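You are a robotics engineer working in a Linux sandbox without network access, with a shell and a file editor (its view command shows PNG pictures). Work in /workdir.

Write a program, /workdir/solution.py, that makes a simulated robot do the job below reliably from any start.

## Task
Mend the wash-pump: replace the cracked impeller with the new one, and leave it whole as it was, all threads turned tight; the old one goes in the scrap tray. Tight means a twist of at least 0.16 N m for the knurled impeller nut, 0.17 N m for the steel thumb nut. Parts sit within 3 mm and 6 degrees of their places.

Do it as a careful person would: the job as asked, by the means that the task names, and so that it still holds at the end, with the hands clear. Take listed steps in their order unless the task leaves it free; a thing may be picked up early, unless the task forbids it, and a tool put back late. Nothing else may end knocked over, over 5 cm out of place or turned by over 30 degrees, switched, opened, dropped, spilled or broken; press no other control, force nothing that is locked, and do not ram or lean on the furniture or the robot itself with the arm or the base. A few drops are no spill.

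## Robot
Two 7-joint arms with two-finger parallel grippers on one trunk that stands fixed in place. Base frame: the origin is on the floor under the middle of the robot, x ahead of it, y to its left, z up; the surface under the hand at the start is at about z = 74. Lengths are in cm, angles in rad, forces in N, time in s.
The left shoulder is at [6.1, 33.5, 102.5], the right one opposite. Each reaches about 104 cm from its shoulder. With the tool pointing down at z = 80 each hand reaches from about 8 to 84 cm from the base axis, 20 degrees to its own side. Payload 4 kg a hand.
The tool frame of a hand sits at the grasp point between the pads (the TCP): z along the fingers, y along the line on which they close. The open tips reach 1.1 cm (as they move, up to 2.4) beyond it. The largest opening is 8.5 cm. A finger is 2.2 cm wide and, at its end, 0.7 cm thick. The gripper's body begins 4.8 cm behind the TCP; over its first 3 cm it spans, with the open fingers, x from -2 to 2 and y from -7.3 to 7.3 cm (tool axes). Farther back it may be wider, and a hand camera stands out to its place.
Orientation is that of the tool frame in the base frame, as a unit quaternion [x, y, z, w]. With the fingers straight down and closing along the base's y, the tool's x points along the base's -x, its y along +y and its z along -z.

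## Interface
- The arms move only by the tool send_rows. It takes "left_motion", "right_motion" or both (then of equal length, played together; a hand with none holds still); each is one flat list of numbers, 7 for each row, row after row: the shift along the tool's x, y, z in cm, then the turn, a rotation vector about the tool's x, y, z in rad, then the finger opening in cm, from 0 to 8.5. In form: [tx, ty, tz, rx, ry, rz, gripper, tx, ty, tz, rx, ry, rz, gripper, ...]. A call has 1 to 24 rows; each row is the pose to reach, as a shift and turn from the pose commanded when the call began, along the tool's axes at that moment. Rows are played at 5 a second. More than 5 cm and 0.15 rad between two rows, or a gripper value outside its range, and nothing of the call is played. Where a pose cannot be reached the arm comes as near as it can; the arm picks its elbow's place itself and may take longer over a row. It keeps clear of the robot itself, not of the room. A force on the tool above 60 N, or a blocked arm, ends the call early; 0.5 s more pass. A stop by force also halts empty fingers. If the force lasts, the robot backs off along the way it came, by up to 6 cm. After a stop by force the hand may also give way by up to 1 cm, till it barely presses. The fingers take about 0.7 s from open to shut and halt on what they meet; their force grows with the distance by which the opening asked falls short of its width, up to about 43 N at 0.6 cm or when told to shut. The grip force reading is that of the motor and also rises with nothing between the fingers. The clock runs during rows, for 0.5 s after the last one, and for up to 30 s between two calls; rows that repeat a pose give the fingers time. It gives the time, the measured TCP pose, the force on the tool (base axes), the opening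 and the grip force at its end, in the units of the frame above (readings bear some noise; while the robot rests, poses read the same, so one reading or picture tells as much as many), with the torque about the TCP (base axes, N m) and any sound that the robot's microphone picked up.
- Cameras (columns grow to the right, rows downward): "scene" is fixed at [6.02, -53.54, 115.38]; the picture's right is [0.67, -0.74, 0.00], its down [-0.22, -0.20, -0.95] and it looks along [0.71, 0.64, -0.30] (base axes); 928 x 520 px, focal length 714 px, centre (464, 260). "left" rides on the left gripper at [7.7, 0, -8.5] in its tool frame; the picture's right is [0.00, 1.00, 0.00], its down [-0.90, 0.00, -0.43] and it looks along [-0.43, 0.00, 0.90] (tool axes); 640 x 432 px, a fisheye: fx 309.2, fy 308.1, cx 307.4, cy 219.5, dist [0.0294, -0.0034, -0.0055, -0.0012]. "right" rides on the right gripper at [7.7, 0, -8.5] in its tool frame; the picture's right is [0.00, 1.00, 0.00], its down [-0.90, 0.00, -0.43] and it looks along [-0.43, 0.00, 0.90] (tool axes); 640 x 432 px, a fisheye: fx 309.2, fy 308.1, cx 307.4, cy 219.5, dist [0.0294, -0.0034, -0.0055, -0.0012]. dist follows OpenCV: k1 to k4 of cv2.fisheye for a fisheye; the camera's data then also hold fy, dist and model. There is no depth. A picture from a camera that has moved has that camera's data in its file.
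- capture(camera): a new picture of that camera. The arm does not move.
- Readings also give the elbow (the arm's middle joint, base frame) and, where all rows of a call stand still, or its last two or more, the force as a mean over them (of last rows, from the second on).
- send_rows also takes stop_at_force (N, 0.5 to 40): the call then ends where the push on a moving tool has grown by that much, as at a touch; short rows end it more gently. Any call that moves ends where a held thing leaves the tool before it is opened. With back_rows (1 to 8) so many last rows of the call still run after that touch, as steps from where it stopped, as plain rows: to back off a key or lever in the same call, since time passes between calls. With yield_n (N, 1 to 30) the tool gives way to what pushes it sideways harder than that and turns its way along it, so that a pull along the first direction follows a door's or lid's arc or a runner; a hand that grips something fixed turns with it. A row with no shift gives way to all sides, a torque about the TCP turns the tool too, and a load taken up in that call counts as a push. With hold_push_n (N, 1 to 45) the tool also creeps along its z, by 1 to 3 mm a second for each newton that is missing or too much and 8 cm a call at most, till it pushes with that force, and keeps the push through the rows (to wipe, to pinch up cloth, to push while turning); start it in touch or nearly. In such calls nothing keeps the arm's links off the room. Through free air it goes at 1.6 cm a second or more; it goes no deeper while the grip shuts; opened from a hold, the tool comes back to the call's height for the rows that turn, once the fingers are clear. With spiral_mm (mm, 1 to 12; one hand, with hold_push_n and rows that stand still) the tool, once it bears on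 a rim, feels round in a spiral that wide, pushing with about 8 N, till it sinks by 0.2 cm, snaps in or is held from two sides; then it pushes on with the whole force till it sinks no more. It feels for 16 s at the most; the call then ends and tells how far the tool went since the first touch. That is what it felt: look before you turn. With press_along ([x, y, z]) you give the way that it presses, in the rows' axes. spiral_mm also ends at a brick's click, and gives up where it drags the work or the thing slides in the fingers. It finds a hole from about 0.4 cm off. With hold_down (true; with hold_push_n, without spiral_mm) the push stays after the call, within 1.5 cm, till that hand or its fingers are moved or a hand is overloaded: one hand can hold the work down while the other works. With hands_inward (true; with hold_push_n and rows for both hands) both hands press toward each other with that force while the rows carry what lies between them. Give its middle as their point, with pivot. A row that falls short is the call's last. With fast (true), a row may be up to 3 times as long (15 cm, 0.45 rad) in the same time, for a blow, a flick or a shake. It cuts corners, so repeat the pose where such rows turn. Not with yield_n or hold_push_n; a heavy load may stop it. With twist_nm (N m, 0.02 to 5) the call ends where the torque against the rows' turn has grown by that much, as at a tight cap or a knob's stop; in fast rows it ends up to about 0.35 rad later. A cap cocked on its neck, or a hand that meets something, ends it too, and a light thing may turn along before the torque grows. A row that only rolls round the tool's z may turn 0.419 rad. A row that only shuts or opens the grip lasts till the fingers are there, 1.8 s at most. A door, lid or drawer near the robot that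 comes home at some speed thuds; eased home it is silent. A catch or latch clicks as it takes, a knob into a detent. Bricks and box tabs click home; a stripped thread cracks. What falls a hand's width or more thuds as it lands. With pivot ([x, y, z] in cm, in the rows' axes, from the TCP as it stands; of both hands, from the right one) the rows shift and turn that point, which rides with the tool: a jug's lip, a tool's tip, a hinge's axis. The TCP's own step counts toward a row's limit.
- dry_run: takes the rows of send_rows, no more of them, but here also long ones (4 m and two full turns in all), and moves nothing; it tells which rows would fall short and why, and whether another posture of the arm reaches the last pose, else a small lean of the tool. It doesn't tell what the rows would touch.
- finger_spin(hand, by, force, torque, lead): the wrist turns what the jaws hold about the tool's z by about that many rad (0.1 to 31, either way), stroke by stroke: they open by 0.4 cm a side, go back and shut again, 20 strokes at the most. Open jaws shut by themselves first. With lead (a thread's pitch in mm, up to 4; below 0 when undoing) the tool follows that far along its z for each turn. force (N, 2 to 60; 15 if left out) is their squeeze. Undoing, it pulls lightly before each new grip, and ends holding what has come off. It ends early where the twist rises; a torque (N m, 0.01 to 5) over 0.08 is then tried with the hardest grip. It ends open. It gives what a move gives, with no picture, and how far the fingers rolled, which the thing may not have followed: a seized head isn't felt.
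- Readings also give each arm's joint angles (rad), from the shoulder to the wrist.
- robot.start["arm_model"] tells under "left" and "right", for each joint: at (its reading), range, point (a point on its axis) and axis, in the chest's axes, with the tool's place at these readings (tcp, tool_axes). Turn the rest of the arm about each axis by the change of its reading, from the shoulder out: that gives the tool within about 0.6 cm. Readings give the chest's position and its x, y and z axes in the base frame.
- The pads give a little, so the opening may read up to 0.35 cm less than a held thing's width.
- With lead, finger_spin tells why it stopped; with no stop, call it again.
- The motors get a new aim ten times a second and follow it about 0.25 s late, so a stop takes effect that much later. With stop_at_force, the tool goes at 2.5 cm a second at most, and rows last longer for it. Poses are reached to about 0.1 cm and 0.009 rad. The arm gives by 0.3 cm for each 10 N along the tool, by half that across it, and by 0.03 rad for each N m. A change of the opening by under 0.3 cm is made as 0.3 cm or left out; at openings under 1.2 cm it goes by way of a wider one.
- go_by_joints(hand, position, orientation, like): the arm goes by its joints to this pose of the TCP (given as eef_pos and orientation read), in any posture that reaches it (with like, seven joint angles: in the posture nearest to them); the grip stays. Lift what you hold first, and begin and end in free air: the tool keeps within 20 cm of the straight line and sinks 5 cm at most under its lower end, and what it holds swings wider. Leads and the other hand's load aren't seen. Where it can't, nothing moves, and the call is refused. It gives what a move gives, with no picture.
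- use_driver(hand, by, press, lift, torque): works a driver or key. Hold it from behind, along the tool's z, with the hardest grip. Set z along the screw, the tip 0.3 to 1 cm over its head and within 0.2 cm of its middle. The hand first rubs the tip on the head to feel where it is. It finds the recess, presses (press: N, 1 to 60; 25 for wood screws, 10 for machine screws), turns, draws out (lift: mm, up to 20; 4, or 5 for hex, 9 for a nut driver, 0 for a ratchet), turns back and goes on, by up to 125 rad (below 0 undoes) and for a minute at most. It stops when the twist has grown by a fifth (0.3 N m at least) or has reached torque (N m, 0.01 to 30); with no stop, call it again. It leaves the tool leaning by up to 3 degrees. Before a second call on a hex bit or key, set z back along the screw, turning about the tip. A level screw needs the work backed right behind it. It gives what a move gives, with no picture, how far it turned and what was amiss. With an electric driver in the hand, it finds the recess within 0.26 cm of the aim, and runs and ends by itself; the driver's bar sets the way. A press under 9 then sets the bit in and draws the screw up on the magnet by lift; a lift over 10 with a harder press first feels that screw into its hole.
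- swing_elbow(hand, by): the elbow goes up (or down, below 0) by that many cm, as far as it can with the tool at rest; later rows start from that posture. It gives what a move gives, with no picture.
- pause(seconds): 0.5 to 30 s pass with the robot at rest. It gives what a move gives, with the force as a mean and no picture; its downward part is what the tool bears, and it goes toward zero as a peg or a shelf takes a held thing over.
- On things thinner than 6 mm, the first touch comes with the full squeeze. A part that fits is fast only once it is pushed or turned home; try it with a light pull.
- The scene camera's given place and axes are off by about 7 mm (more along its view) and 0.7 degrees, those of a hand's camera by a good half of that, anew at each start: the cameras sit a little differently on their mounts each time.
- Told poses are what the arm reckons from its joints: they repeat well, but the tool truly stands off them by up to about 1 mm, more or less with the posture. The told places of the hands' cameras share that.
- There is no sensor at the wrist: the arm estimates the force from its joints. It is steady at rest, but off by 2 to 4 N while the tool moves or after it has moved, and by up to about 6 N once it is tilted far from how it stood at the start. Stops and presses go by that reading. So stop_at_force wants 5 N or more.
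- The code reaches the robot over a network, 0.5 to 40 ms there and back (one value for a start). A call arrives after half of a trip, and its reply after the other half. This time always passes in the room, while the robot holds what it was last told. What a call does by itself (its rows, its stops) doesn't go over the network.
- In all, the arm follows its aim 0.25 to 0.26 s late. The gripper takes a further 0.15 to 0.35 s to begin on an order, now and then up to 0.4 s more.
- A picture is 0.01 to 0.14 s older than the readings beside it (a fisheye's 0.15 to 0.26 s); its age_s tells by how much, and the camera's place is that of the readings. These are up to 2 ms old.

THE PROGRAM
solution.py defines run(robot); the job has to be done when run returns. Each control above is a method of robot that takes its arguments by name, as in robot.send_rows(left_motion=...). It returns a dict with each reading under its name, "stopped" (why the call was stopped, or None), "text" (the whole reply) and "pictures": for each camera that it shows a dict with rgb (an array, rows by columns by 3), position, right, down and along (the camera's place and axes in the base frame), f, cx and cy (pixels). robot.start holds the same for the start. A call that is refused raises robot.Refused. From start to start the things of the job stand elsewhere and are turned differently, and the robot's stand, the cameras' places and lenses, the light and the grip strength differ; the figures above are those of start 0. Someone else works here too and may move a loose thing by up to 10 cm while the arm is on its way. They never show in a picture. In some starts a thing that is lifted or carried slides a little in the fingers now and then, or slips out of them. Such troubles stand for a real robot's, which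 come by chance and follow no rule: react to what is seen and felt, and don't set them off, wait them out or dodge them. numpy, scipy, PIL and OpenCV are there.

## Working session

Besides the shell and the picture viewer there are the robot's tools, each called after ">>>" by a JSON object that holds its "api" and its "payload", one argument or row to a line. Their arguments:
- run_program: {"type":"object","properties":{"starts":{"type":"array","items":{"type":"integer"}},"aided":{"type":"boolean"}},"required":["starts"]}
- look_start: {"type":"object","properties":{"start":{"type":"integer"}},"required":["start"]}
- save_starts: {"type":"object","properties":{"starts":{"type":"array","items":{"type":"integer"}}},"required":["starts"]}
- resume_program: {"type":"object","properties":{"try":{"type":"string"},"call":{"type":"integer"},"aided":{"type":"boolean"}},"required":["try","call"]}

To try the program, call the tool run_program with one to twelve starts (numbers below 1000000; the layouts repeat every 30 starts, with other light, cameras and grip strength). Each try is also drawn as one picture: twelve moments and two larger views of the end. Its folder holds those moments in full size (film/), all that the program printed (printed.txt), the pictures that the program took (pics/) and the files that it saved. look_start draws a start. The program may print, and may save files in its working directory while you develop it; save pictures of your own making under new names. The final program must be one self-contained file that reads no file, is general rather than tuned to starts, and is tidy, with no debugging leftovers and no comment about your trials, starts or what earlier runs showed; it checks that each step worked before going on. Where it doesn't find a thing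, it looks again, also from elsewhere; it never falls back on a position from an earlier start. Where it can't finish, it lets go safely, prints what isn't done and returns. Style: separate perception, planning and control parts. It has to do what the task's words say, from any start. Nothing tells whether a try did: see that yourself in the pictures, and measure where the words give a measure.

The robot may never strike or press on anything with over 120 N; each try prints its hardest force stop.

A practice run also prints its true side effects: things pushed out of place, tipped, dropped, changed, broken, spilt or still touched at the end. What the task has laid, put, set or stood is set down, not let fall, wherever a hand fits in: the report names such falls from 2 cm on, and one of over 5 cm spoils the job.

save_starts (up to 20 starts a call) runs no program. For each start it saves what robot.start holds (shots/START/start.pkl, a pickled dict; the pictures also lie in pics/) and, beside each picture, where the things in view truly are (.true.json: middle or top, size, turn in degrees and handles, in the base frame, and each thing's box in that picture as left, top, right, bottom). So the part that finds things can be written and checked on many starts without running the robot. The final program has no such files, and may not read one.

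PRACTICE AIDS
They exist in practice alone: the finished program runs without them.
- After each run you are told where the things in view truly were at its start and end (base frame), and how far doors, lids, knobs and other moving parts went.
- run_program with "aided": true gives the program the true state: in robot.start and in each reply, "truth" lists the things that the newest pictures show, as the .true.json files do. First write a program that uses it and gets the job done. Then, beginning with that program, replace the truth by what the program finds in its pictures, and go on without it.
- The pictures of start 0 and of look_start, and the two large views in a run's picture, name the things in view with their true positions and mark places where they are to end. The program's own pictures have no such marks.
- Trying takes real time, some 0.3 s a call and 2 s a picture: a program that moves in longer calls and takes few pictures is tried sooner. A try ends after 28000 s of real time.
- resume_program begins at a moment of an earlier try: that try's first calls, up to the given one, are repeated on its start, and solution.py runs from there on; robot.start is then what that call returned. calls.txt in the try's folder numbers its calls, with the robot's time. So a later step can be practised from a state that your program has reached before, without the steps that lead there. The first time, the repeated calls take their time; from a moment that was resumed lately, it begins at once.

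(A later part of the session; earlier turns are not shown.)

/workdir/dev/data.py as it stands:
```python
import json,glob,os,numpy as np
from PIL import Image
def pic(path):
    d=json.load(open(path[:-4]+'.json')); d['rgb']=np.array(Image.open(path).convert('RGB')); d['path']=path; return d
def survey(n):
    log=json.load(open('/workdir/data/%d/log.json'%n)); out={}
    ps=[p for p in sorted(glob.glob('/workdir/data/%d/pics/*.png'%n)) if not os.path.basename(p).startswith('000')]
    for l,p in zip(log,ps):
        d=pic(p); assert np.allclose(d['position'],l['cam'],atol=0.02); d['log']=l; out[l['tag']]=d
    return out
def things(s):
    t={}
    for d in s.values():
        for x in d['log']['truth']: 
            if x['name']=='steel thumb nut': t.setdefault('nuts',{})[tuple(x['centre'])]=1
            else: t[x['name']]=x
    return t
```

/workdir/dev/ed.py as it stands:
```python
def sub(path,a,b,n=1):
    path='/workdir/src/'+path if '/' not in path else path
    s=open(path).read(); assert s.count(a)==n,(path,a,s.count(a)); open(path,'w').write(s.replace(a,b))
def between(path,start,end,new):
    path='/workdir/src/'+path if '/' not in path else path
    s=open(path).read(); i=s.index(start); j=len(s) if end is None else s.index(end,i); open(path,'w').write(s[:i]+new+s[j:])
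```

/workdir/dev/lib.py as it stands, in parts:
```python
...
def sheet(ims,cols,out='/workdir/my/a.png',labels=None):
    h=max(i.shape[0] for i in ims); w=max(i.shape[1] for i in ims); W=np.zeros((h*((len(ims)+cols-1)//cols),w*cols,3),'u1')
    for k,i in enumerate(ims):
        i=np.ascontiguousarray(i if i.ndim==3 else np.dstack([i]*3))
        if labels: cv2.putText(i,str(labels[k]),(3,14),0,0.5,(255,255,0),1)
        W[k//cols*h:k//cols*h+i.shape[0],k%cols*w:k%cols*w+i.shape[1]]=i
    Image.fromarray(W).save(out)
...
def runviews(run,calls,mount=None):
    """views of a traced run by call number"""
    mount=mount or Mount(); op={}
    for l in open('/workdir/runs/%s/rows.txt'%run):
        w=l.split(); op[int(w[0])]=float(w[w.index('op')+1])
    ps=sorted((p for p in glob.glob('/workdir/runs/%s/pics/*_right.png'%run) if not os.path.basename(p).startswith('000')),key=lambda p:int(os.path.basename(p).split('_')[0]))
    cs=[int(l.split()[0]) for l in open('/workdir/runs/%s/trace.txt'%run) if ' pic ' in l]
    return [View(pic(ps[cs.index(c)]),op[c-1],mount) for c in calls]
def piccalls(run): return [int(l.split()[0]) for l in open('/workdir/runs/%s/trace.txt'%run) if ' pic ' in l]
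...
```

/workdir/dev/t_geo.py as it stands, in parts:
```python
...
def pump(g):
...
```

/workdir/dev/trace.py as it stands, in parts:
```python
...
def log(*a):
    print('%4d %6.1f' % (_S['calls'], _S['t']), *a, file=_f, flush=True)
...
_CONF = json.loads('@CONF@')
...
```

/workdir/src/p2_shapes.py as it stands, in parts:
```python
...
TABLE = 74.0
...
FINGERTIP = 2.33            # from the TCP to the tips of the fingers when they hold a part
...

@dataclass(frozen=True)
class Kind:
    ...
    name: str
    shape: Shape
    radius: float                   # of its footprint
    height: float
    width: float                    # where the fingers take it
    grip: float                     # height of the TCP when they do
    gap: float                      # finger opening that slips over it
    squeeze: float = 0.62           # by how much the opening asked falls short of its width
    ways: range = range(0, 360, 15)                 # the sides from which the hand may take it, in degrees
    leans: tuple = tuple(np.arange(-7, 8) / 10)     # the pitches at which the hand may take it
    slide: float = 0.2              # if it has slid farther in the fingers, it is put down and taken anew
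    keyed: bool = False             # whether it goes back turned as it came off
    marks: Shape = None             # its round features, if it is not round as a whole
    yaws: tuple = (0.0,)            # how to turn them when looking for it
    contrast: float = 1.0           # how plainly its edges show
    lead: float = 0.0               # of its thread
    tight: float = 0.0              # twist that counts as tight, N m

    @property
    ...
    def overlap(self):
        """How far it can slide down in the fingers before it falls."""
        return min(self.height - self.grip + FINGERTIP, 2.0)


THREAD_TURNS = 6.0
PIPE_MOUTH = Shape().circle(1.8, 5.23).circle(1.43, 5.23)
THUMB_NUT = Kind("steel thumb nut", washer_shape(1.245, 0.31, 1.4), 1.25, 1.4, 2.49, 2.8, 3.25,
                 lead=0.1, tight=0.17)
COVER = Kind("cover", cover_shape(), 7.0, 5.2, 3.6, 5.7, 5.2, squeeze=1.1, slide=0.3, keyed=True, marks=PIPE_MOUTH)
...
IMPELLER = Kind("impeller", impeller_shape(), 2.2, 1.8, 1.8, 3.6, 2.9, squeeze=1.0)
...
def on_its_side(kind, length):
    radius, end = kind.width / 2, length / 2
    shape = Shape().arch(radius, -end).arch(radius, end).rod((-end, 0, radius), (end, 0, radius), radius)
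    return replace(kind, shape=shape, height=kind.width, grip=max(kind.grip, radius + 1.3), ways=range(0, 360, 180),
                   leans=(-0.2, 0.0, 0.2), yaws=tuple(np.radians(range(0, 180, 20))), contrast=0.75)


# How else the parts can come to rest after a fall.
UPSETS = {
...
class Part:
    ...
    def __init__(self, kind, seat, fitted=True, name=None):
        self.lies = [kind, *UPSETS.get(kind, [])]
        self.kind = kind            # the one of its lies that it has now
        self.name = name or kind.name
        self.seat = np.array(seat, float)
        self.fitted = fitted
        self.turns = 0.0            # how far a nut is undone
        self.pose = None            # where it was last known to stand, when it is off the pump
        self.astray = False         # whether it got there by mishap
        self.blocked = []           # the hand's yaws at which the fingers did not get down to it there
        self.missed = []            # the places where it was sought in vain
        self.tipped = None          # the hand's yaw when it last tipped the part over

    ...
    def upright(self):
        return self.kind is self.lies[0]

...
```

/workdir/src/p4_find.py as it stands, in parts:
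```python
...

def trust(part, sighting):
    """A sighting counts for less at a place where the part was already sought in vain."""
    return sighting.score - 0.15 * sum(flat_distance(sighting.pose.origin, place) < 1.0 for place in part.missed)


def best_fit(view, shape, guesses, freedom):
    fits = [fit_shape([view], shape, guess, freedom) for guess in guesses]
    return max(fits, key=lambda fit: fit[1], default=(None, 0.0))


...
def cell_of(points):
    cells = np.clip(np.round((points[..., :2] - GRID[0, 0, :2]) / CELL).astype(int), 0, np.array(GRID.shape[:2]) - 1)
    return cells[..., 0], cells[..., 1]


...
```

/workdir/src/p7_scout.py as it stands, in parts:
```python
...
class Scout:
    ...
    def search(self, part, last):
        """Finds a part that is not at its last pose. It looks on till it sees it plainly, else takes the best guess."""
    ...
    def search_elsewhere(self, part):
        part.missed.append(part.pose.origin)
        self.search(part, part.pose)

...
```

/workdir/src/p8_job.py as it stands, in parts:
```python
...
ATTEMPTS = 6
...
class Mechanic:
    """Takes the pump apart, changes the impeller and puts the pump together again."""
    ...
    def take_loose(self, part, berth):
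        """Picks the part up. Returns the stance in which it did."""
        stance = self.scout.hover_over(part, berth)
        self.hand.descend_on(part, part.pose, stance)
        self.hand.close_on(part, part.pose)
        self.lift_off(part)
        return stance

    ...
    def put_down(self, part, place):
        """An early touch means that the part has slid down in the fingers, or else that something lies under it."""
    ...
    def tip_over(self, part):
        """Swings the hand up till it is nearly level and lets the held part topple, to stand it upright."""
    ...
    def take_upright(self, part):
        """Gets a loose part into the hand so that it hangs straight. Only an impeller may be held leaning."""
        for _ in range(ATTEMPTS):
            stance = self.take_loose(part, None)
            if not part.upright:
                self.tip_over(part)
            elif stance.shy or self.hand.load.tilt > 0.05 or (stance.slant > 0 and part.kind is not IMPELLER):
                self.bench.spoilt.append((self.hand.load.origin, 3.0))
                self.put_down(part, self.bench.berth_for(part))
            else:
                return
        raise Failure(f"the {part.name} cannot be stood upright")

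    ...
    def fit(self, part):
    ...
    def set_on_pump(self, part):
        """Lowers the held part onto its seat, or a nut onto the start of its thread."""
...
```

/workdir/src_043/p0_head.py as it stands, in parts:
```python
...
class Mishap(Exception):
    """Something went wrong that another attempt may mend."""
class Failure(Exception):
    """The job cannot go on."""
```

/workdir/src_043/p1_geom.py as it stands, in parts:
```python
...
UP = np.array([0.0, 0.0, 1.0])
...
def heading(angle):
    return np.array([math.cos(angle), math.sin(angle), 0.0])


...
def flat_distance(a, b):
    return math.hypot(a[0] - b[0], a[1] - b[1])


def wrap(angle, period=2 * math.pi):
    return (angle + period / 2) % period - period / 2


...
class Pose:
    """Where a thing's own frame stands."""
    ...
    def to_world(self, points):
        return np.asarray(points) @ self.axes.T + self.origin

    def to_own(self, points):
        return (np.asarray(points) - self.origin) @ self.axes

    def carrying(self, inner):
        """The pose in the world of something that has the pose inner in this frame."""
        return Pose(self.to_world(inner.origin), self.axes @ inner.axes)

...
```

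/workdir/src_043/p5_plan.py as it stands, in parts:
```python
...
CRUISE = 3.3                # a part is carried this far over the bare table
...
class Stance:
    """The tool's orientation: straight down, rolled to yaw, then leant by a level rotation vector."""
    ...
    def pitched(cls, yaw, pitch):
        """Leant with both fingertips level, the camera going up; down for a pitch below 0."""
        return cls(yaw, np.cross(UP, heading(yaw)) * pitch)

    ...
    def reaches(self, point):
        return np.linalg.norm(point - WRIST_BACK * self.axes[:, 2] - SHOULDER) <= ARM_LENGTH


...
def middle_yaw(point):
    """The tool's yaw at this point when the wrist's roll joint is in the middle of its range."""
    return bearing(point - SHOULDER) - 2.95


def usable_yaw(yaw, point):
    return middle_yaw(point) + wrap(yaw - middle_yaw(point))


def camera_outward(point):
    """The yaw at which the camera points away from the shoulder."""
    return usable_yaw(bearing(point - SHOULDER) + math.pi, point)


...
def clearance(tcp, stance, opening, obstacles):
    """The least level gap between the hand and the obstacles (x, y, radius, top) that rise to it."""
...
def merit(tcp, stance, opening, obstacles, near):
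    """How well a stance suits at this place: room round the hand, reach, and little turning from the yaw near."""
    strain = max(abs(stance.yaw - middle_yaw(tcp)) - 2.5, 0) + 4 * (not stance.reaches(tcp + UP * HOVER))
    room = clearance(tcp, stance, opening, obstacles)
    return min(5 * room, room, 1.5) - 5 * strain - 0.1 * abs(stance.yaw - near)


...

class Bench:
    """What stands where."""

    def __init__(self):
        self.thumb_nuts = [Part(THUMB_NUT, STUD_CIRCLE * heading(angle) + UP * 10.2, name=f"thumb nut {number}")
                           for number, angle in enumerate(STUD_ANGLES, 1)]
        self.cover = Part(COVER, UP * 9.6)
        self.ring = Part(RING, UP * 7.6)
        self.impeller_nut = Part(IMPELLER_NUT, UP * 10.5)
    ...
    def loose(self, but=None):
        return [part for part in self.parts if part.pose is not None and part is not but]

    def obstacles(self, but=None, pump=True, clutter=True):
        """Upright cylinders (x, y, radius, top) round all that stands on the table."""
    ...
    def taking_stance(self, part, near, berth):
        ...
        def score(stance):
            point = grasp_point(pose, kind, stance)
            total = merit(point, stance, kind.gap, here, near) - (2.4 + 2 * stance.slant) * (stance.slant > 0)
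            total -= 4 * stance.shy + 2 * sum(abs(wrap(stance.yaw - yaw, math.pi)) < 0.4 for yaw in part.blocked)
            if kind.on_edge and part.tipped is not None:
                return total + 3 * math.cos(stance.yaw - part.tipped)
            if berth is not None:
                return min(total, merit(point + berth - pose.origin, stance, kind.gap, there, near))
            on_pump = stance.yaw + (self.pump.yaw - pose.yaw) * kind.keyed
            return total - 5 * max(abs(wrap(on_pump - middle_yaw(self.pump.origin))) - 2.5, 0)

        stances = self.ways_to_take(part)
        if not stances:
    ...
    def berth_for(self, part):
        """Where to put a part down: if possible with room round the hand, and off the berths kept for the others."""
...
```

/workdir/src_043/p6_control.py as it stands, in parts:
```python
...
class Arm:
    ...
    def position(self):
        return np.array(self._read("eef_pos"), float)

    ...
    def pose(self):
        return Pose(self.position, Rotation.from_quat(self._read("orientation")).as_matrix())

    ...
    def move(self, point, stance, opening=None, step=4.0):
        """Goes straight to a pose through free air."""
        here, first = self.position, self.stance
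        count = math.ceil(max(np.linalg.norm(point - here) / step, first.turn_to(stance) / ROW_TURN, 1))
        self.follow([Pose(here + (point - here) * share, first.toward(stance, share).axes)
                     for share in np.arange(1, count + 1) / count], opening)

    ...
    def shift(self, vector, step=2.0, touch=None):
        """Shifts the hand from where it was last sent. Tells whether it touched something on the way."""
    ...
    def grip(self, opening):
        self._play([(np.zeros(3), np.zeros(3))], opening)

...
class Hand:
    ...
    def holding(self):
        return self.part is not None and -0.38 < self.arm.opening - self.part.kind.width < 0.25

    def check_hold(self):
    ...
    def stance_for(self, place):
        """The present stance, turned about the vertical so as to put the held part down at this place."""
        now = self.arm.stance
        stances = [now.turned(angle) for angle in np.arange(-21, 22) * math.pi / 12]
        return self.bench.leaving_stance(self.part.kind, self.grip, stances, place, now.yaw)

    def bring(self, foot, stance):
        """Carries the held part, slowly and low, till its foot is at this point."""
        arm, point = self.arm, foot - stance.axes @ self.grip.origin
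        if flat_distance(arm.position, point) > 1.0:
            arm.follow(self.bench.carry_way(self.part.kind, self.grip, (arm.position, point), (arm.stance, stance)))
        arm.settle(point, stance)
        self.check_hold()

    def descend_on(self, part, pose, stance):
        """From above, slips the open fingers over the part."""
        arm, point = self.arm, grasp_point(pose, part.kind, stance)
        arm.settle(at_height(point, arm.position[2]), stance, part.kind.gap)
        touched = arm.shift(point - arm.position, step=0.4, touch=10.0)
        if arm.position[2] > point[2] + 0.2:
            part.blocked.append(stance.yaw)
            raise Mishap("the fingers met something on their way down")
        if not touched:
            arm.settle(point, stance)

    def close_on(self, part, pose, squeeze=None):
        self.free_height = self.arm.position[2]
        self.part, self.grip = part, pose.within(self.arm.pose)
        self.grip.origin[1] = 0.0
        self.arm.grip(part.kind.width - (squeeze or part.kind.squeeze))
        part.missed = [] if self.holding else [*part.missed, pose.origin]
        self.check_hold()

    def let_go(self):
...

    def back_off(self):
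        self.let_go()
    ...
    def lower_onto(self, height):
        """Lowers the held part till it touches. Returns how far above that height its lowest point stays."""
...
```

```bash
cd /workdir; python3 - <<'E'
exec(open('/workdir/dev/ed.py').read())
between('p4_find.py','def trust(part, sighting):','def best_fit(','''def trust(part, sighting):
    """A sighting counts for less if the part was already sought in vain at that place and in that lie."""
    misses = sum(sighting.lie in (None, lie) and flat_distance(sighting.pose.origin, place) < 1.0
                 for place, lie in part.missed)
    return sighting.score - 0.15 * misses


''')
sub('p7_scout.py','part.missed.append(part.pose.origin)','part.missed.append((part.pose.origin, part.kind))')
sub('p6_control.py','[*part.missed, pose.origin]','[*part.missed, (pose.origin, part.kind)]')
sub('p2_shapes.py','# the places where it was sought in vain','# the places and lies in which it was sought in vain')
sub('p2_shapes.py','@dataclass(frozen=True)','@dataclass(frozen=True, eq=False)')
E
cat > dev/q_both.py <<'E'
import random
def _probe(m, part):
    hand, arm, b = m.hand, m.arm, m.bench
    rng = _S.setdefault('rng', random.Random(int(1000 * abs(b.tray.origin[0]))))
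    todo = _S.setdefault('todo', ['cover', 0, 1, 2, 0, 1, 2])
    while todo:
        what = todo[0]
        if what == 'cover':
            if not _S.get('turned'):
                m.take_upright(b.cover); _S['turned'] = True
                turn = rng.choice([-1, 1]) * rng.uniform(0.1, 0.3)
                hand.grip = hand.grip.carrying(Pose.upright(np.zeros(3), turn)); log('TURNED', turn)
                m.set_on_pump(b.cover); hand.back_off()
            m.fit(b.cover); todo.pop(0); continue
        nut = b.thumb_nuts[what]; _S['cur'] = nut
        m.take_upright(nut); todo.pop(0)
        place = b.berth_for(nut); st = hand.stance_for(place)
        h, pitch = rng.uniform(3.3, 6), rng.choice([0.5, 0.8, 1.0])
        lean = Stance.pitched(camera_outward(place), pitch)
        hand.bring(place + UP * 7, Stance(lean.yaw)); arm.move(place + UP * (h + 2), lean)
        last = hand.load; hand.let_go(); arm.move(arm.position + UP * 5, Stance(lean.yaw))
        log('DROPPED', h, pitch)
        m.scout.search(nut, last)
    for nut in b.thumb_nuts:
        _S['cur'] = nut
        if nut.astray: m.take_upright(nut); m.put_down(nut, b.berth_for(nut))
_take = Mechanic.take_off
Mechanic.take_off = lambda m, part: _probe(m, part) if part is m.bench.ring else _take(m, part)
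E
dev/build.sh '{"last":6,"probe":"/workdir/dev/q_both.py","tmax":3000}'
```

```text
2256 solution.py
```

>>> {"api": "run_program", "payload": {
  "starts": [147,154,10,13],
  "aided": true
}}

```text
start 147: the program ran to its end; ended at 1270 s after 723 calls; force stops 0; side effects: none; picture: runs/049_start147/film.png
truly, at the start (base frame, cm): wash pump motor middle [68.2, -6.7, 81.1], turned -98.0 degrees; diffuser ring middle [68.3, -6.3, 83.7], turned -98.0 degrees; pump cover middle [68.6, -5.7, 87.2], turned -98.0 degrees; knurled impeller nut middle [68.3, -5.8, 86.2], turned -98.0 degrees; steel thumb nut middle [74.1, -6.7, 86.0], turned -98.0 degrees; steel thumb nut middle [66.1, -0.6, 85.1], turned -98.0 degrees; steel thumb nut middle [64.8, -10.4, 86.8], turned -98.0 degrees; scrap top [62.3, 11.6, 74.4], turned 29.0 degrees; scrap tray middle [62.3, 11.6, 75.4], turned 29.0 degrees
truly, at the end (base frame, cm): wash pump motor middle [57.7, -24.2, 80.0], turned -90.0 degrees; new impeller middle [67.4, -9.2, 74.9], turned -80.0 degrees; diffuser ring middle [57.7, -24.2, 82.6], turned -90.0 degrees; pump cover middle [58.0, -24.2, 86.2], turned -90.0 degrees; knurled impeller nut middle [57.7, -24.2, 85.1], turned -90.0 degrees; steel thumb nut middle [57.6, 0.3, 74.7], turned -6.0 degrees; steel thumb nut middle [62.8, -5.2, 74.7], turned -143.0 degrees; steel thumb nut middle [57.5, -4.7, 74.7], turned 111.0 degrees; scrap top [62.3, 11.6, 74.4], turned 29.0 degrees
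Trying again (diffuser ring: it has slid in the fingers).
The pump is mended.

start 154: the program ran to its end; ended at 1197 s after 662 calls; force stops 0; side effects: none; picture: runs/049_start154/film.png
truly, at the start (base frame, cm): wash pump motor middle [70.2, -17.2, 80.0], turned -123.0 degrees; new impeller middle [62.8, -41.9, 74.9], turned -107.0 degrees; diffuser ring middle [70.2, -17.2, 82.6], turned -123.0 degrees; pump cover middle [70.4, -17.3, 86.2], turned -123.0 degrees; steel thumb nut middle [75.0, -20.3, 84.9], turned -123.0 degrees; steel thumb nut middle [70.5, -11.4, 84.9], turned -123.0 degrees; steel thumb nut middle [65.0, -19.9, 84.9], turned -123.0 degrees; scrap top [74.5, 7.1, 74.4], turned -87.0 degrees; scrap tray middle [74.5, 7.1, 75.4], turned -87.0 degrees
truly, at the end (base frame, cm): wash pump motor middle [67.0, -19.2, 80.0], turned -123.0 degrees; new impeller middle [62.8, -41.9, 74.9], turned -107.0 degrees; diffuser ring middle [67.1, -19.2, 82.6], turned -122.0 degrees; pump cover middle [67.3, -19.3, 86.2], turned -122.0 degrees; steel thumb nut middle [65.2, -33.9, 74.7], turned -8.0 degrees; steel thumb nut middle [74.3, -4.7, 75.2], turned 110.0 degrees; steel thumb nut middle [57.6, -24.2, 75.2], turned -98.0 degrees; scrap top [74.5, 7.1, 74.4], turned -87.0 degrees
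truly, parts that move: white mailer left lid wing turns from 90 (shut) to 0 (open) degrees: 0 at the start, 0 to 0 on the way, 0 at the end; white mailer tuck flap turns from 90 (shut) to 0 (open) degrees: -0 at the start, -0 to -0 on the way, -0 at the end; white mailer lid turns from 90 (shut) to 0 (open) degrees: -0 at the start, -0 to -0 on the way, -0 at the end; white mailer left back ear turns from 90 (shut) to 0 (open) degrees: 0 at the start, 0 to 0 on the way, 0 at the end; white mailer right lid wing turns from 90 (shut) to 0 (open) degrees: 0 at the start, 0 to 0 on the way, 0 at the end
Trying again (diffuser ring: it has slid in the fingers).
Trying again (diffuser ring: the fingers met something on their way down).
Trying again (diffuser ring: the fingers met something on their way down).
Trying again (diffuser ring: the fingers met something on their way down).
Trying again (diffuser ring: the fingers met something on their way down).
Trying again (diffuser ring: the fingers met something on their way down).
Stopped: diffuser ring: the fingers met something on their way down.
Not done: take off the diffuser ring.

start 10: the program ran to its end; ended at 1615 s after 940 calls; force stops 0; side effects: none; picture: runs/049_start10/film.png
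truly, at the start (base frame, cm): wash pump motor middle [65.1, -8.9, 80.0], turned -128.0 degrees; new impeller middle [58.9, -35.8, 74.9], turned -90.0 degrees; diffuser ring middle [65.1, -8.9, 82.6], turned -128.0 degrees; pump cover middle [65.3, -9.1, 86.2], turned -128.0 degrees; knurled impeller nut middle [65.1, -8.9, 85.1], turned -128.0 degrees; steel thumb nut middle [69.7, -12.5, 84.9], turned -128.0 degrees; steel thumb nut middle [65.9, -3.2, 84.9], turned -128.0 degrees; steel thumb nut middle [59.8, -11.1, 84.9], turned -128.0 degrees; scrap top [74.5, 17.6, 74.4], turned -92.0 degrees
truly, at the end (base frame, cm): wash pump motor middle [64.0, -9.4, 80.0], turned -128.0 degrees; new impeller middle [58.9, -35.8, 74.9], turned -90.0 degrees; diffuser ring middle [64.0, -9.5, 82.6], turned -128.0 degrees; pump cover middle [64.1, -9.6, 86.2], turned -128.0 degrees; knurled impeller nut middle [64.0, -9.4, 85.1], turned -128.0 degrees; steel thumb nut middle [62.8, -27.6, 74.7], turned -177.0 degrees; steel thumb nut middle [66.1, 3.7, 74.7], turned -37.0 degrees; steel thumb nut middle [54.0, -17.2, 74.7], turned -24.0 degrees; scrap top [71.1, 9.0, 74.4], turned -127.0 degrees
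truly, parts that move: white mailer tuck flap turns from 90 (shut) to 0 (open) degrees: -0 at the start, -0 to -0 on the way, -0 at the end; white mailer left lid wing turns from 90 (shut) to 0 (open) degrees: 0 at the start, 0 to 0 on the way, 0 at the end; white mailer lid turns from 90 (shut) to 0 (open) degrees: -0 at the start, -0 to -0 on the way, -0 at the end; white mailer left back ear turns from 90 (shut) to 0 (open) degrees: 0 at the start, 0 to 0 on the way, 0 at the end; white mailer right lid wing turns from 90 (shut) to 0 (open) degrees: 0 at the start, 0 to 0 on the way, 0 at the end; white mailer back wall turns from 90 (shut) to 0 (open) degrees: -0 at the start, -0 to -0 on the way, -0 at the end
Trying again (diffuser ring: it has slid in the fingers).
Trying again (diffuser ring: it is not in the fingers).
Trying again (diffuser ring: the fingers met something on their way down).
The pump is mended.

start 13: the program ran to its end; ended at 1764 s after 1024 calls; force stops 0; side effects: none; picture: runs/049_start13/film.png
truly, at the start (base frame, cm): wash pump motor middle [71.0, -10.9, 80.0], turned -98.0 degrees; new impeller middle [69.6, -22.9, 74.9], turned -67.0 degrees; diffuser ring middle [71.0, -10.9, 82.6], turned -98.0 degrees; pump cover middle [71.2, -11.0, 86.2], turned -98.0 degrees; steel thumb nut middle [76.7, -11.8, 84.9], turned -98.0 degrees; steel thumb nut middle [68.8, -5.6, 84.9], turned -98.0 degrees; steel thumb nut middle [67.4, -15.5, 84.9], turned -98.0 degrees; scrap top [70.1, 17.3, 74.4], turned -123.0 degrees; scrap tray middle [70.1, 17.3, 75.4], turned -123.0 degrees
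truly, at the end (base frame, cm): 
truly, parts that move: white mailer tuck flap turns from 90 (shut) to 0 (open) degrees: -0 at the start, -0 to -0 on the way, -0 at the end
Trying again (diffuser ring: it has slid in the fingers).
Trying again (diffuser ring: it has slid in the fingers).
Trying again (diffuser ring: it is not in the fingers).
Trying again (diffuser ring: stopped in row 1 (right hand): the held thing left the tool; the commanded pose is now the measured one).
Stopped: the thumb nut 1 lies where the hand cannot get at it.
Not done: take off the diffuser ring.
```

```bash
cd /workdir; for s in 154 13; do echo "=== $s"; awk '/== STEP 6/{p=1} p' runs/049_start$s/trace.txt | grep -E "TURNED|DROPPED| search |tip_over|^.{12}!|sees_standing|slide_seen" | cut -c1-170; done
```

```text
=== 154
 267  558.9 sees_standing cover -> True P[74.79 -36.15 74.00] 147.4/0.0 lie 0 true [74.9, -36.3, 76.6] -123/0
 274  567.3 TURNED -0.16894248187107005
 277  573.1 slide_seen  -> 1.174 
 287  587.5 sees_standing cover -> True P[74.89 -36.02 74.00] 142.2/0.0 lie 0 true [75.0, -36.2, 76.6] -128/0
 306  611.0 sees_standing cover -> True P[74.89 -36.02 74.00] 142.3/0.0 lie 0 true [75.0, -36.2, 76.6] -128/0
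 314  625.2 slide_seen  -> 0.055 
 325  642.0 sees_standing thumb nut 1 -> True P[54.34 -19.61 74.00] 81.6/0.0 lie 0 true [54.3, -19.6, 74.7] 149/0
 339  662.5 DROPPED 4.113500503151091 0.8
 352  679.7 search thumb nut 1 P[56.31 -19.10 78.18] -63.5/46.0 -> None P[56.92 -19.18 74.00] -63.5/0.0 lie 0 true [56.8, -19.2, 74.7] 28/0
 356  689.1 sees_standing thumb nut 2 -> True P[64.14 -34.41 74.00] 66.6/0.0 lie 0 true [64.1, -34.4, 74.7] 153/0
 363  705.1 DROPPED 5.9149472648403405 1.0
 375  721.5 search thumb nut 2 P[66.33 -34.48 80.42] -83.0/57.3 -> None P[66.92 -34.24 74.00] -83.0/0.0 lie 0 true [66.8, -34.3, 74.7] -32/0
 379  732.6 sees_standing thumb nut 3 -> True P[69.29 -6.76 74.00] -38.3/0.0 lie 0 true [69.2, -6.8, 74.7] 36/0
 389  748.1 DROPPED 3.5650185558790612 0.8
 402  766.4 search thumb nut 3 P[71.81 -5.52 80.47] -65.6/45.7 -> None P[76.49 -3.28 74.00] -65.6/0.0 lie 1 true [76.4, -3.3, 74.7] -169/180
 406  777.4 sees_standing thumb nut 1 -> True P[56.87 -19.17 74.00] -63.5/0.0 lie 0 true [56.8, -19.2, 74.7] 28/0
 419  802.9 sees_standing thumb nut 1 -> True P[54.53 -24.34 74.00] 26.5/0.0 lie 0 true [54.5, -24.4, 74.7] 119/0
 424  807.5 sees_standing thumb nut 1 -> True P[54.56 -24.32 74.00] 26.5/0.0 lie 0 true [54.5, -24.4, 74.7] 119/0
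 434  823.4 DROPPED 5.441622880198844 0.5
 479  898.3 search thumb nut 1 P[55.69 -24.20 78.95] 142.0/28.8 -> None P[57.88 -24.24 74.00] 171.8/0.0 lie 2 true [66.8, -34.3, 74.7] -32/0
 483  919.7 sees_standing thumb nut 2 -> True P[66.89 -34.23 74.00] -83.0/0.0 lie 0 true [66.8, -34.3, 74.7] -32/0
 490  932.7 DROPPED 4.025117941338589 0.5
 503  949.7 search thumb nut 2 P[65.29 -34.49 77.61] -49.5/28.5 -> None P[65.24 -33.95 74.00] -49.5/0.0 lie 0 true [65.2, -33.9, 74.7] -8/0
 509  960.2 sees_standing thumb nut 3 -> True P[76.52 -3.33 74.00] -65.6/0.0 lie 1 true [76.4, -3.3, 74.7] -169/180
 533 1001.0 search thumb nut 3 P[64.80 -6.00 74.00] 0.0/0.0 -> None P[65.18 -6.14 74.00] 0.0/0.0 lie 0 true [65.1, -6.1, 74.7] 137/0
 533 1001.0 tip_over thumb nut 3 -> None 
 537 1011.2 sees_standing thumb nut 3 -> True P[65.19 -6.18 74.00] 0.0/0.0 lie 0 true [65.1, -6.1, 74.7] 137/0
 553 1034.3 DROPPED 5.967446710572263 1.0
 566 1051.5 search thumb nut 3 P[71.76 -5.46 82.62] -74.6/57.5 -> None P[74.55 -4.66 74.00] 18.9/0.0 lie 2 true [74.3, -4.7, 75.2] 110/90
 570 1062.3 sees_standing thumb nut 1 -> True P[57.89 -24.27 74.00] 171.5/0.0 lie 2 true [57.6, -24.2, 75.2] -98/90
 592 1095.1 sees_standing thumb nut 1 -> True P[57.89 -24.27 74.00] 171.3/0.0 lie 2 true [57.6, -24.2, 75.2] -98/90
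 617 1129.3 sees_standing thumb nut 1 -> True P[57.89 -24.28 74.00] 170.9/0.0 lie 2 true [57.6, -24.2, 75.2] -98/90
 638 1159.8 sees_standing thumb nut 1 -> True P[57.89 -24.23 74.00] 172.8/0.0 lie 2 true [57.6, -24.2, 75.2] -98/90
 659 1190.6 sees_standing thumb nut 1 -> True P[57.89 -24.26 74.00] 171.5/0.0 lie 2 true [57.6, -24.2, 75.2] -98/90
=== 13
 272  545.8 sees_standing cover -> True P[76.45 -32.78 74.00] 168.0/0.0 lie 0 true [76.7, -32.8, 76.6] -102/0
 278  553.7 TURNED -0.16068447513605963
 285  563.3 slide_seen  -> 1.093 
 296  579.3 sees_standing cover -> True P[76.42 -32.77 74.00] -179.0/0.0 lie 0 true [76.7, -32.7, 76.6] -89/0
 326  613.9 search cover P[76.42 -32.77 74.00] -179.0/0.0 -> None P[79.06 -27.33 74.00] -178.7/0.0 lie 0 true [79.4, -27.2, 76.6] -89/0
 326  613.9 sees_standing cover -> False P[79.06 -27.33 74.00] -178.7/0.0 lie 0 true [79.4, -27.2, 76.6] -89/0
 330  622.5 sees_standing cover -> True P[79.06 -27.30 74.00] -178.7/0.0 lie 0 true [79.4, -27.2, 76.6] -89/0
 346  642.7 sees_standing cover -> True P[76.43 -32.79 74.00] -178.7/0.0 lie 0 true [76.8, -32.8, 76.6] -89/0
 348  644.1 sees_standing cover -> True P[76.43 -32.80 74.00] -178.7/0.0 lie 0 true [76.8, -32.8, 76.6] -89/0
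 361  661.7 slide_seen  -> 0.489 
 372  678.0 sees_standing cover -> True P[76.39 -32.76 74.00] 169.2/0.0 lie 0 true [76.7, -32.8, 76.6] -101/0
 390  698.6 sees_standing cover -> True P[76.38 -32.74 74.00] 169.0/0.0 lie 0 true [76.7, -32.8, 76.6] -101/0
 403  716.3 slide_seen  -> 0.104 
 416  729.5 sees_standing thumb nut 1 -> True P[62.85 -21.98 74.00] -134.0/0.0 lie 0 true [62.9, -21.9, 74.7] -68/0
 430  748.6 DROPPED 4.250923050012191 0.8
 443  766.1 search thumb nut 1 P[64.70 -21.58 78.31] -56.7/46.0 -> None P[68.22 -18.91 74.37] -75.7/17.0 lie 1 true [68.2, -19.0, 75.1] -135/160
 447  779.5 sees_standing thumb nut 2 -> True P[74.39 -16.46 74.00] -73.1/0.0 lie 0 true [74.4, -16.4, 74.7] 14/0
 461  798.2 DROPPED 4.016949861372439 1.0
 475  816.1 search thumb nut 2 P[76.76 -15.87 79.37] -67.9/57.6 -> None P[77.99 -16.19 74.00] -67.9/0.0 lie 0 true [68.2, -19.0, 75.1] -135/160
 479  826.5 sees_standing thumb nut 3 -> True P[61.55 9.21 74.00] 107.3/0.0 lie 0 true [61.6, 9.3, 74.7] -175/0
 495  849.3 DROPPED 3.378203694388968 1.0
 508  866.9 search thumb nut 3 P[63.45 10.66 77.82] -23.6/57.1 -> None P[63.78 10.93 74.00] -23.6/0.0 lie 0 true [63.8, 11.0, 74.7] 96/0
 513  883.4 sees_standing thumb nut 1 -> True P[68.22 -18.94 74.37] -75.7/17.0 lie 1 true [68.2, -19.0, 75.1] -135/160
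 537  922.6 search thumb nut 1 P[62.80 -22.00 74.00] 0.0/0.0 -> None P[62.56 -22.53 74.00] 0.0/0.0 lie 0 true [62.6, -22.4, 74.7] -89/0
 537  922.6 tip_over thumb nut 1 -> None 
 540  931.0 sees_standing thumb nut 1 -> True P[62.57 -22.47 74.00] 0.0/0.0 lie 0 true [62.6, -22.4, 74.7] -89/0
 551  948.9 DROPPED 5.299115391576649 0.8
 564  966.1 search thumb nut 1 P[64.72 -21.57 79.41] 112.4/45.5 -> None P[67.98 -18.74 74.44] 92.6/16.4 lie 1 true [68.0, -18.8, 75.1] -157/159
 568  977.8 sees_standing thumb nut 2 -> True P[78.00 -16.18 74.00] -67.9/0.0 lie 0 true [78.1, -16.1, 74.7] -81/0
 583  999.1 sees_standing thumb nut 2 -> True P[74.44 -16.35 74.00] -128.0/0.0 lie 0 true [74.5, -16.3, 74.7] -142/0
 585 1000.4 sees_standing thumb nut 2 -> True P[74.43 -16.35 74.00] -128.0/0.0 lie 0 true [74.5, -16.3, 74.7] -142/0
 597 1017.3 DROPPED 5.610335395494861 0.8
 611 1035.7 search thumb nut 2 P[76.50 -15.88 79.71] -98.0/45.8 -> None P[80.58 -13.91 74.00] -98.0/0.0 lie 1 
 615 1047.1 sees_standing thumb nut 3 -> True P[63.73 10.89 74.00] -23.6/0.0 lie 0 
 627 1063.5 sees_standing thumb nut 3 -> True P[61.07 9.17 74.00] -23.4/0.0 lie 0 
 629 1064.7 sees_standing thumb nut 3 -> True P[61.07 9.17 74.00] -23.4/0.0 lie 0 
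 640 1078.7 DROPPED 4.301433759611696 0.5
 684 1153.6 search thumb nut 3 P[62.23 10.10 77.90] -39.3/28.8 -> None P[64.36 12.99 74.49] -24.0/33.7 lie 0 
 688 1175.7 sees_standing thumb nut 1 -> True P[67.93 -18.70 74.44] 92.6/16.4 lie 1 
 691 1181.0 ! close_on thumb nut 1 P[67.93 -18.70 74.44] 92.6/16.4 Mishap('it is not in the fingers')
 718 1213.9 search thumb nut 1 P[67.80 -18.79 74.83] 92.8/16.6 -> None P[67.73 -18.91 74.00] 92.8/0.0 lie 0 
 735 1242.7 sees_standing thumb nut 1 -> False P[67.72 -18.84 74.00] 92.8/0.0 lie 1 
 738 1244.5 sees_standing thumb nut 1 -> True P[67.72 -18.85 74.00] 92.8/0.0 lie 1 
 760 1282.0 search thumb nut 1 P[62.80 -22.00 74.00] 0.0/0.0 -> None P[62.29 -22.47 74.00] 0.0/0.0 lie 0 
 760 1282.0 tip_over thumb nut 1 -> None 
 763 1290.0 sees_standing thumb nut 1 -> True P[62.33 -22.38 74.00] 0.0/0.0 lie 0 
 771 1299.3 ! put_down thumb nut 1 [62.80 -22.00 74.00] Mishap('stopped in row 1 (right hand): the held thing left the tool; the commanded pose is now the measured one')
 786 1316.2 search thumb nut 1 P[62.86 -22.00 77.34] -15.5/0.0 -> None P[61.35 -20.74 74.00] 140.5/0.0 lie 2 
 841 1403.1 search thumb nut 1 P[61.35 -20.74 74.00] 140.5/0.0 -> None P[61.34 -20.74 74.00] 140.1/0.0 lie 2 
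 920 1573.0 search thumb nut 1 P[61.34 -20.74 74.00] 140.1/0.0 -> None P[61.38 -20.70 74.00] 141.1/0.0 lie 2 
1022 1756.3 search thumb nut 1 P[61.38 -20.70 74.00] 141.1/0.0 -> None P[61.36 -20.73 74.00] 141.2/0.0 lie 2 
1022 1756.3 ! hover_over thumb nut 1 None Failure('the thumb nut 1 lies where the hand cannot get at it')
```

```bash
cd /workdir; awk '$1>=570 && $1<=574' runs/049_start154/rows.txt | cut -c1-200; awk '$1>=592 && $1<=596' runs/049_start154/rows.txt | cut -c1-150; grep -E "hover_over|study_pump" runs/049_start154/trace.txt | tail -4 | cut -c1-150;  grep study_pump runs/049_start13/trace.txt | tail -1 | cut -c1-150
cat > dev/t_a.py <<'E'
exec(open('/workdir/dev/lib.py').read())
ims=[]
for run,cs in (('049_start154',(570,592,576)),('049_start13',(786,783,780))):
    pc=piccalls(run); cs=[min(pc,key=lambda p:abs(p-c)) for c in cs]
    for v in runviews(run,cs): ims.append((v.rgb*255).astype('u1'))
sheet(ims,3)
E
python3 dev/t_a.py
```

```text
571 1063.2 send_rows 1 [-0.13 0.03 0.03 0.00 -0.01 -0.00 3.25]  p [57.7, -24.27, 81.62] F [0.1, 1.7, 0.6] M [-0.35, -0.1, 0.0] op 3.19 0.1 q [-0.07,0.71,-0.43,1.75,0.64,0.62,2.26]  
572 1066.1 send_rows 12 [0.97 0.03 4.55 0.00 0.00 0.00 3.25] 10.0 p [57.65, -24.2, 77.32] F [-2.2, 1.3, 7.4] M [-0.11, -0.19, 0.01] op 3.25 0.3 q [-0.03,0.78,-0.36,1.78,0.70,0.51,2.19]  
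573 1066.9 send_rows 1 [0.00 0.00 0.00 0.00 0.00 0.00 3.25]  p [57.65, -24.18, 77.31] F [-1.9, 0.9, 7.1] M [-0.12, -0.2, 0.03] op 3.25 0.6 q [-0.03,0.79,-0.36,1.78,0.70,0.51,2.19]  
574 1067.8 send_rows 2 [-0.95 0.01 -4.50 -0.00 -0.00 0.00 3.25]  p [57.67, -24.24, 81.57] F [0.1, 1.0, -0.5] M [-0.24, -0.13, -0.15] op 3.19 0.1 q [-0.07,0.72,-0.43,1.76,0.64,0.62,2.25]  
593 1096.6 send_rows 1 [-0.02 0.06 0.00 0.00 -0.00 -0.00 3.25]  p [57.7, -24.15, 81.7] F [0.1, 2.2, 0.4] M [-0.32, -0.12, -0.03] op 3.28 0.1 q [-0.08,
594 1097.4 send_rows 1 [-0.00 -0.09 0.01 -0.00 0.00 -0.00 3.25]  p [57.6, -24.19, 81.58] F [0.7, 2.9, 0.7] M [-0.4, 0.1, -0.09] op 3.28 0.0 q [-0.08,0
595 1098.1 send_rows 1 [-0.12 -0.03 -0.09 -0.00 0.00 -0.00 3.25]  p [57.73, -24.29, 81.73] F [-0.8, 1.2, -0.3] M [-0.27, -0.25, -0.02] op 3.28 0.1 q [
596 1098.8 send_rows 1 [0.05 0.05 0.03 0.00 -0.00 0.00 3.25]  p [57.65, -24.2, 81.74] F [0.6, 0.6, 0.4] M [-0.14, -0.07, 0.03] op 3.28 0.1 q [-0.09,0.
 592 1095.1 hover_over thumb nut 1 None -> S(-0.15 0.20) 
 617 1129.3 hover_over thumb nut 1 None -> S(-0.15 0.20) 
 638 1159.8 hover_over thumb nut 1 None -> S(-0.16 0.20) 
 659 1190.6 hover_over thumb nut 1 None -> S(-0.12 0.20) 
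 944 1610.4 study_pump  -> None P[63.89 -9.27 74.00] 172.3/0.0  mount [-0.406 -0.149 0.189 -0.002 -0.002 0.003]
```

View /workdir/my/a.png

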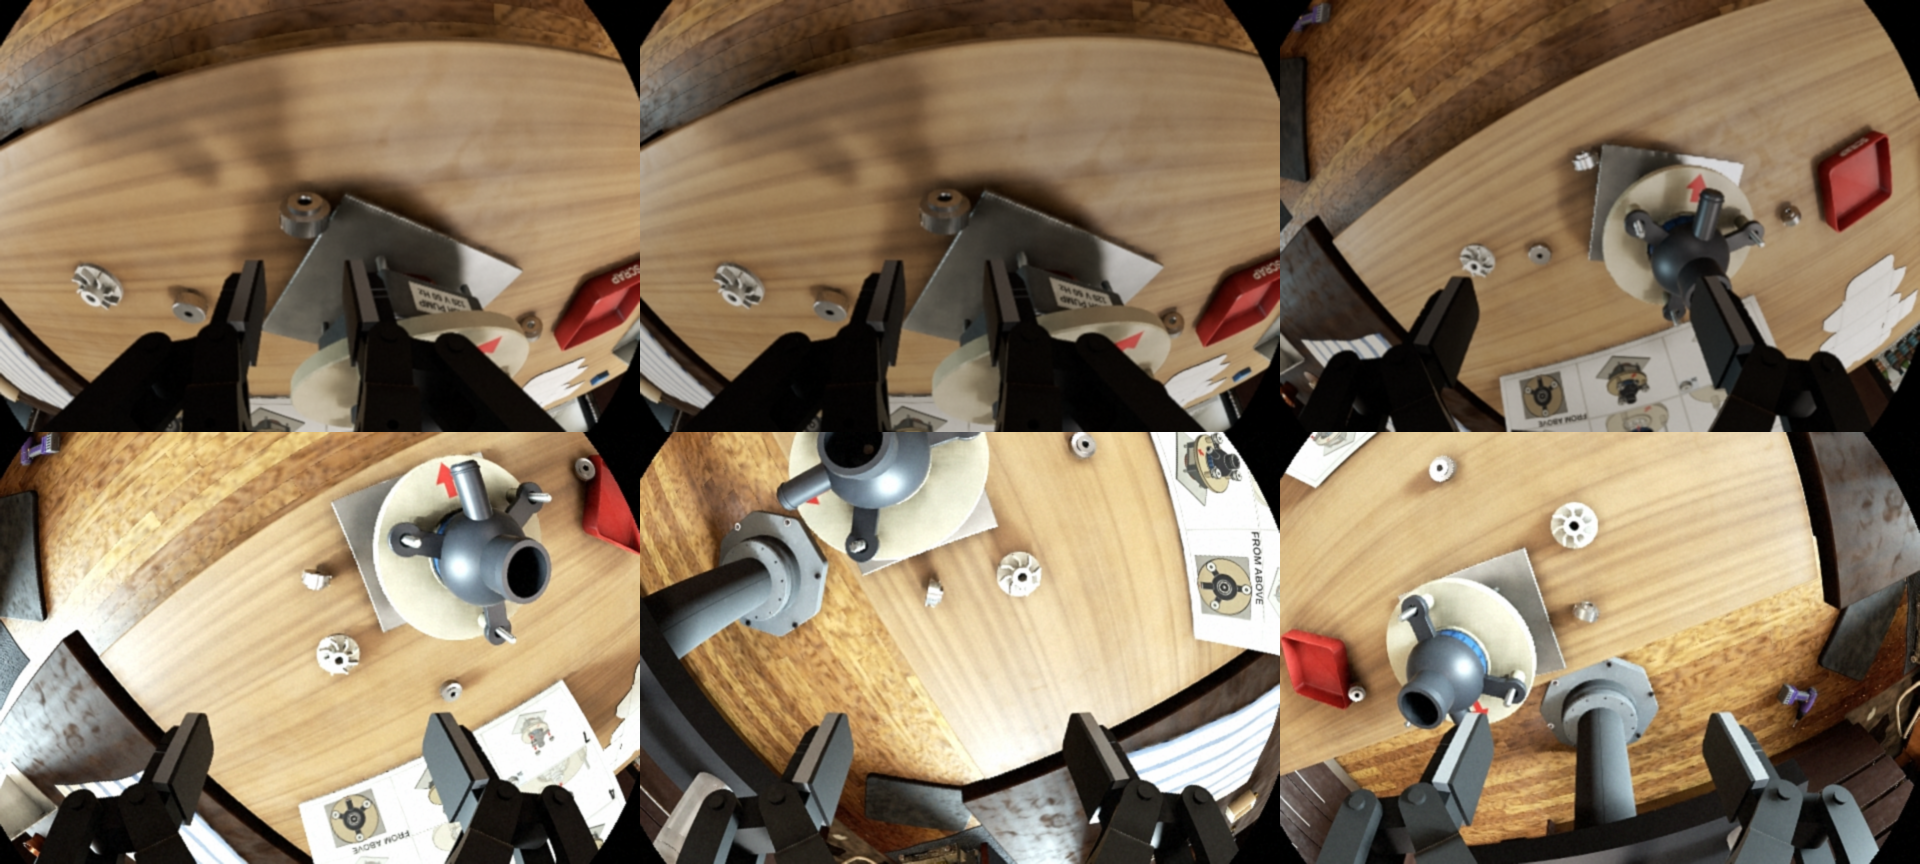

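```bash
cd /workdir; python3 - <<'E'
exec(open('/workdir/dev/ed.py').read())
sub('p2_shapes.py','''    ways: range = range(0, 360, 15)                 # the sides from which the hand may take it, in degrees
    leans: tuple = tuple(np.arange(-7, 8) / 10)     # the pitches at which the hand may take it
''','''    slimmer: float = 0.0            # by how much it is narrower from other sides
    ways: range = ANY_WAY           # the sides from which the hand may take it, in degrees
    leans: tuple = ANY_LEAN         # the pitches at which the hand may take it
''')
sub('p2_shapes.py','''@dataclass(frozen=True, eq=False)''','''ANY_WAY = range(0, 360, 15)
ANY_LEAN = tuple(np.arange(-7, 8) / 10)


@dataclass(frozen=True, eq=False)''')
sub('p2_shapes.py','''        return min(self.height - self.grip + FINGERTIP, 2.0)
''','''        return min(self.height - self.grip + FINGERTIP, 2.0)

    @property
    def leeway(self):
        """How far above their aim the fingers may be stopped and still get a good hold."""
        return self.height / 2 - 0.2 - self.grip + FINGERTIP if self.on_edge else 0.2
''')
between('p2_shapes.py','''    return replace(kind, shape=shape, height=kind.width''','''# How else the parts''','''    return replace(kind, shape=shape, height=kind.width, grip=max(kind.grip, radius + 1.3), gap=kind.gap + 0.3,
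                   slimmer=kind.width - kind.height, ways=ANY_WAY, yaws=tuple(np.radians(range(0, 180, 20))),
                   contrast=0.75)


''')
sub('p5_plan.py','''class Bench:''','''def tips_well(part_pose, kind, stance):
    """Whether tipping the hand turns the part toward upright. One on its edge must be held across its round."""
    return not kind.on_edge or (abs(wrap(stance.yaw - part_pose.yaw, math.pi)) < 0.2 and stance.slant < 0.25)


class Bench:''')
sub('p5_plan.py','''            if kind.on_edge and part.tipped is not None:
                return total + 3 * math.cos(stance.yaw - part.tipped)
            if berth is not None:
                return min(total, merit(point + berth - pose.origin, stance, kind.gap, there, near))
''','''            if berth is not None:
                return min(total, merit(point + berth - pose.origin, stance, kind.gap, there, near))
            if kind.on_edge:
                onward = 0.0 if part.tipped is None else math.cos(stance.yaw - part.tipped)
                return total + tips_well(pose, kind, stance) * (3.5 + 3 * onward)
''')
sub('p6_control.py','''        return self.part is not None and -0.38 < self.arm.opening - self.part.kind.width < 0.25
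''','''        kind = self.part and self.part.kind
        return kind is not None and -0.38 - kind.slimmer < self.arm.opening - kind.width < 0.25
''')
sub('p6_control.py','''        if arm.position[2] > point[2] + 0.2:
            part.blocked.append(stance.yaw)
            raise Mishap("the fingers met something on their way down")
        if not touched:
''','''        short = arm.position[2] - point[2]
        if short > part.kind.leeway:
            part.blocked.append(stance.yaw)
            raise Mishap("the fingers met something on their way down")
        if short > 0.2:
            arm.shift(UP * 0.3)
        elif not touched:
''')
sub('p6_control.py','part.kind.width - (squeeze or part.kind.squeeze)','part.kind.width - part.kind.slimmer - (squeeze or part.kind.squeeze)')
between('p8_job.py','''        for _ in range(ATTEMPTS):
            stance = self.take_loose(part, None)''','''        raise Failure(f"the {part.name} cannot be stood''','''        for _ in range(ATTEMPTS + 2):
            stance, load = self.take_loose(part, None), self.hand.load
            askew = stance.shy or load.tilt > 0.05 or (stance.slant > 0 and part.kind is not IMPELLER)
            if part.upright and not askew:
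                return
            if not part.upright and tips_well(load, part.kind, stance):
                self.tip_over(part)
            else:
                self.bench.spoilt.append((load.origin, 3.0))
                self.put_down(part, self.bench.berth_for(part))
''')
E
cat > dev/q_side.py <<'E'
import random
def _probe(m, _):
    hand, arm, b = m.hand, m.arm, m.bench
    rng = _S.setdefault('rng', random.Random(int(1000 * abs(b.tray.origin[0])) + _CONF.get('seed', 0)))
    todo = _S.setdefault('todo', [[b.kept[k], 0] for k in _CONF['parts']])
    while todo:
        job = todo[0]; part = _S['cur'] = job[0]
        if job[1] == 0:
            for _ in range(3):
                if part.kind.on_edge: break
                m.take_loose(part, None); m.tip_over(part); part.tipped = None
            if not part.kind.on_edge: log('NOT ON EDGE'); job[1] = 1; continue
            faces = min((usable_yaw(part.pose.yaw + s * math.pi / 2, part.pose.origin) for s in (-1, 1)), key=lambda y: abs(y - middle_yaw(part.pose.origin)))
            keep = Bench.taking_stance; Bench.taking_stance = lambda *a: Stance(faces)
            try: m.take_loose(part, None)
            finally: Bench.taking_stance = keep
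            things = b.obstacles()
            for _ in range(3000):
                side = rng.randrange(4); n = heading(side * math.pi / 2); half = (6.8, 7.8)[side % 2]
                skew = rng.uniform(-0.5, 0.5)
                place = b.pump.to_world(n * (half + 1.25 + abs(skew) + rng.choice([0, 0, 1.0])) + np.cross(UP, n) * rng.uniform(-6, 6))
                st = Stance(usable_yaw(b.pump.yaw + side * math.pi / 2 + math.pi + skew, place))
                if (b.table.to_edge[cell_of(place)] > 3 and abs(st.yaw - middle_yaw(place)) < 2.5 and st.reaches(place + UP * 8)
                        and clearance(place + UP * 3.6, st, 2.0, things) > 0.1 and all(flat_distance(place, o.pose.origin) > o.kind.radius + 3 for o in b.loose())): break
            else: raise Failure('no probe place')
            hand.bring(place + UP * CRUISE, st); hand.lower_onto(TABLE); last = hand.load; job[1] = 1
            hand.back_off(); own = b.pump.to_own(place)
            log('LAID', part.name, own.round(1), 'skew %.2f' % skew)
            m.scout.search(part, last)
        m.take_upright(part); log('UPRIGHT', part.name); todo.pop(0)
        m.put_down(part, b.berth_for(part))
_take = Mechanic.take_off
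def _take2(m, part):
    if not _S.get('todo'): _take(m, part)
    if m._index - 1 == _CONF['last']: _probe(m, part)
Mechanic.take_off = _take2
E
dev/build.sh '{"last":2,"parts":[0,0,0],"probe":"/workdir/dev/q_side.py","tmax":3000}'; awk 'length>120' src/*.py
```

```text
2278 solution.py
```

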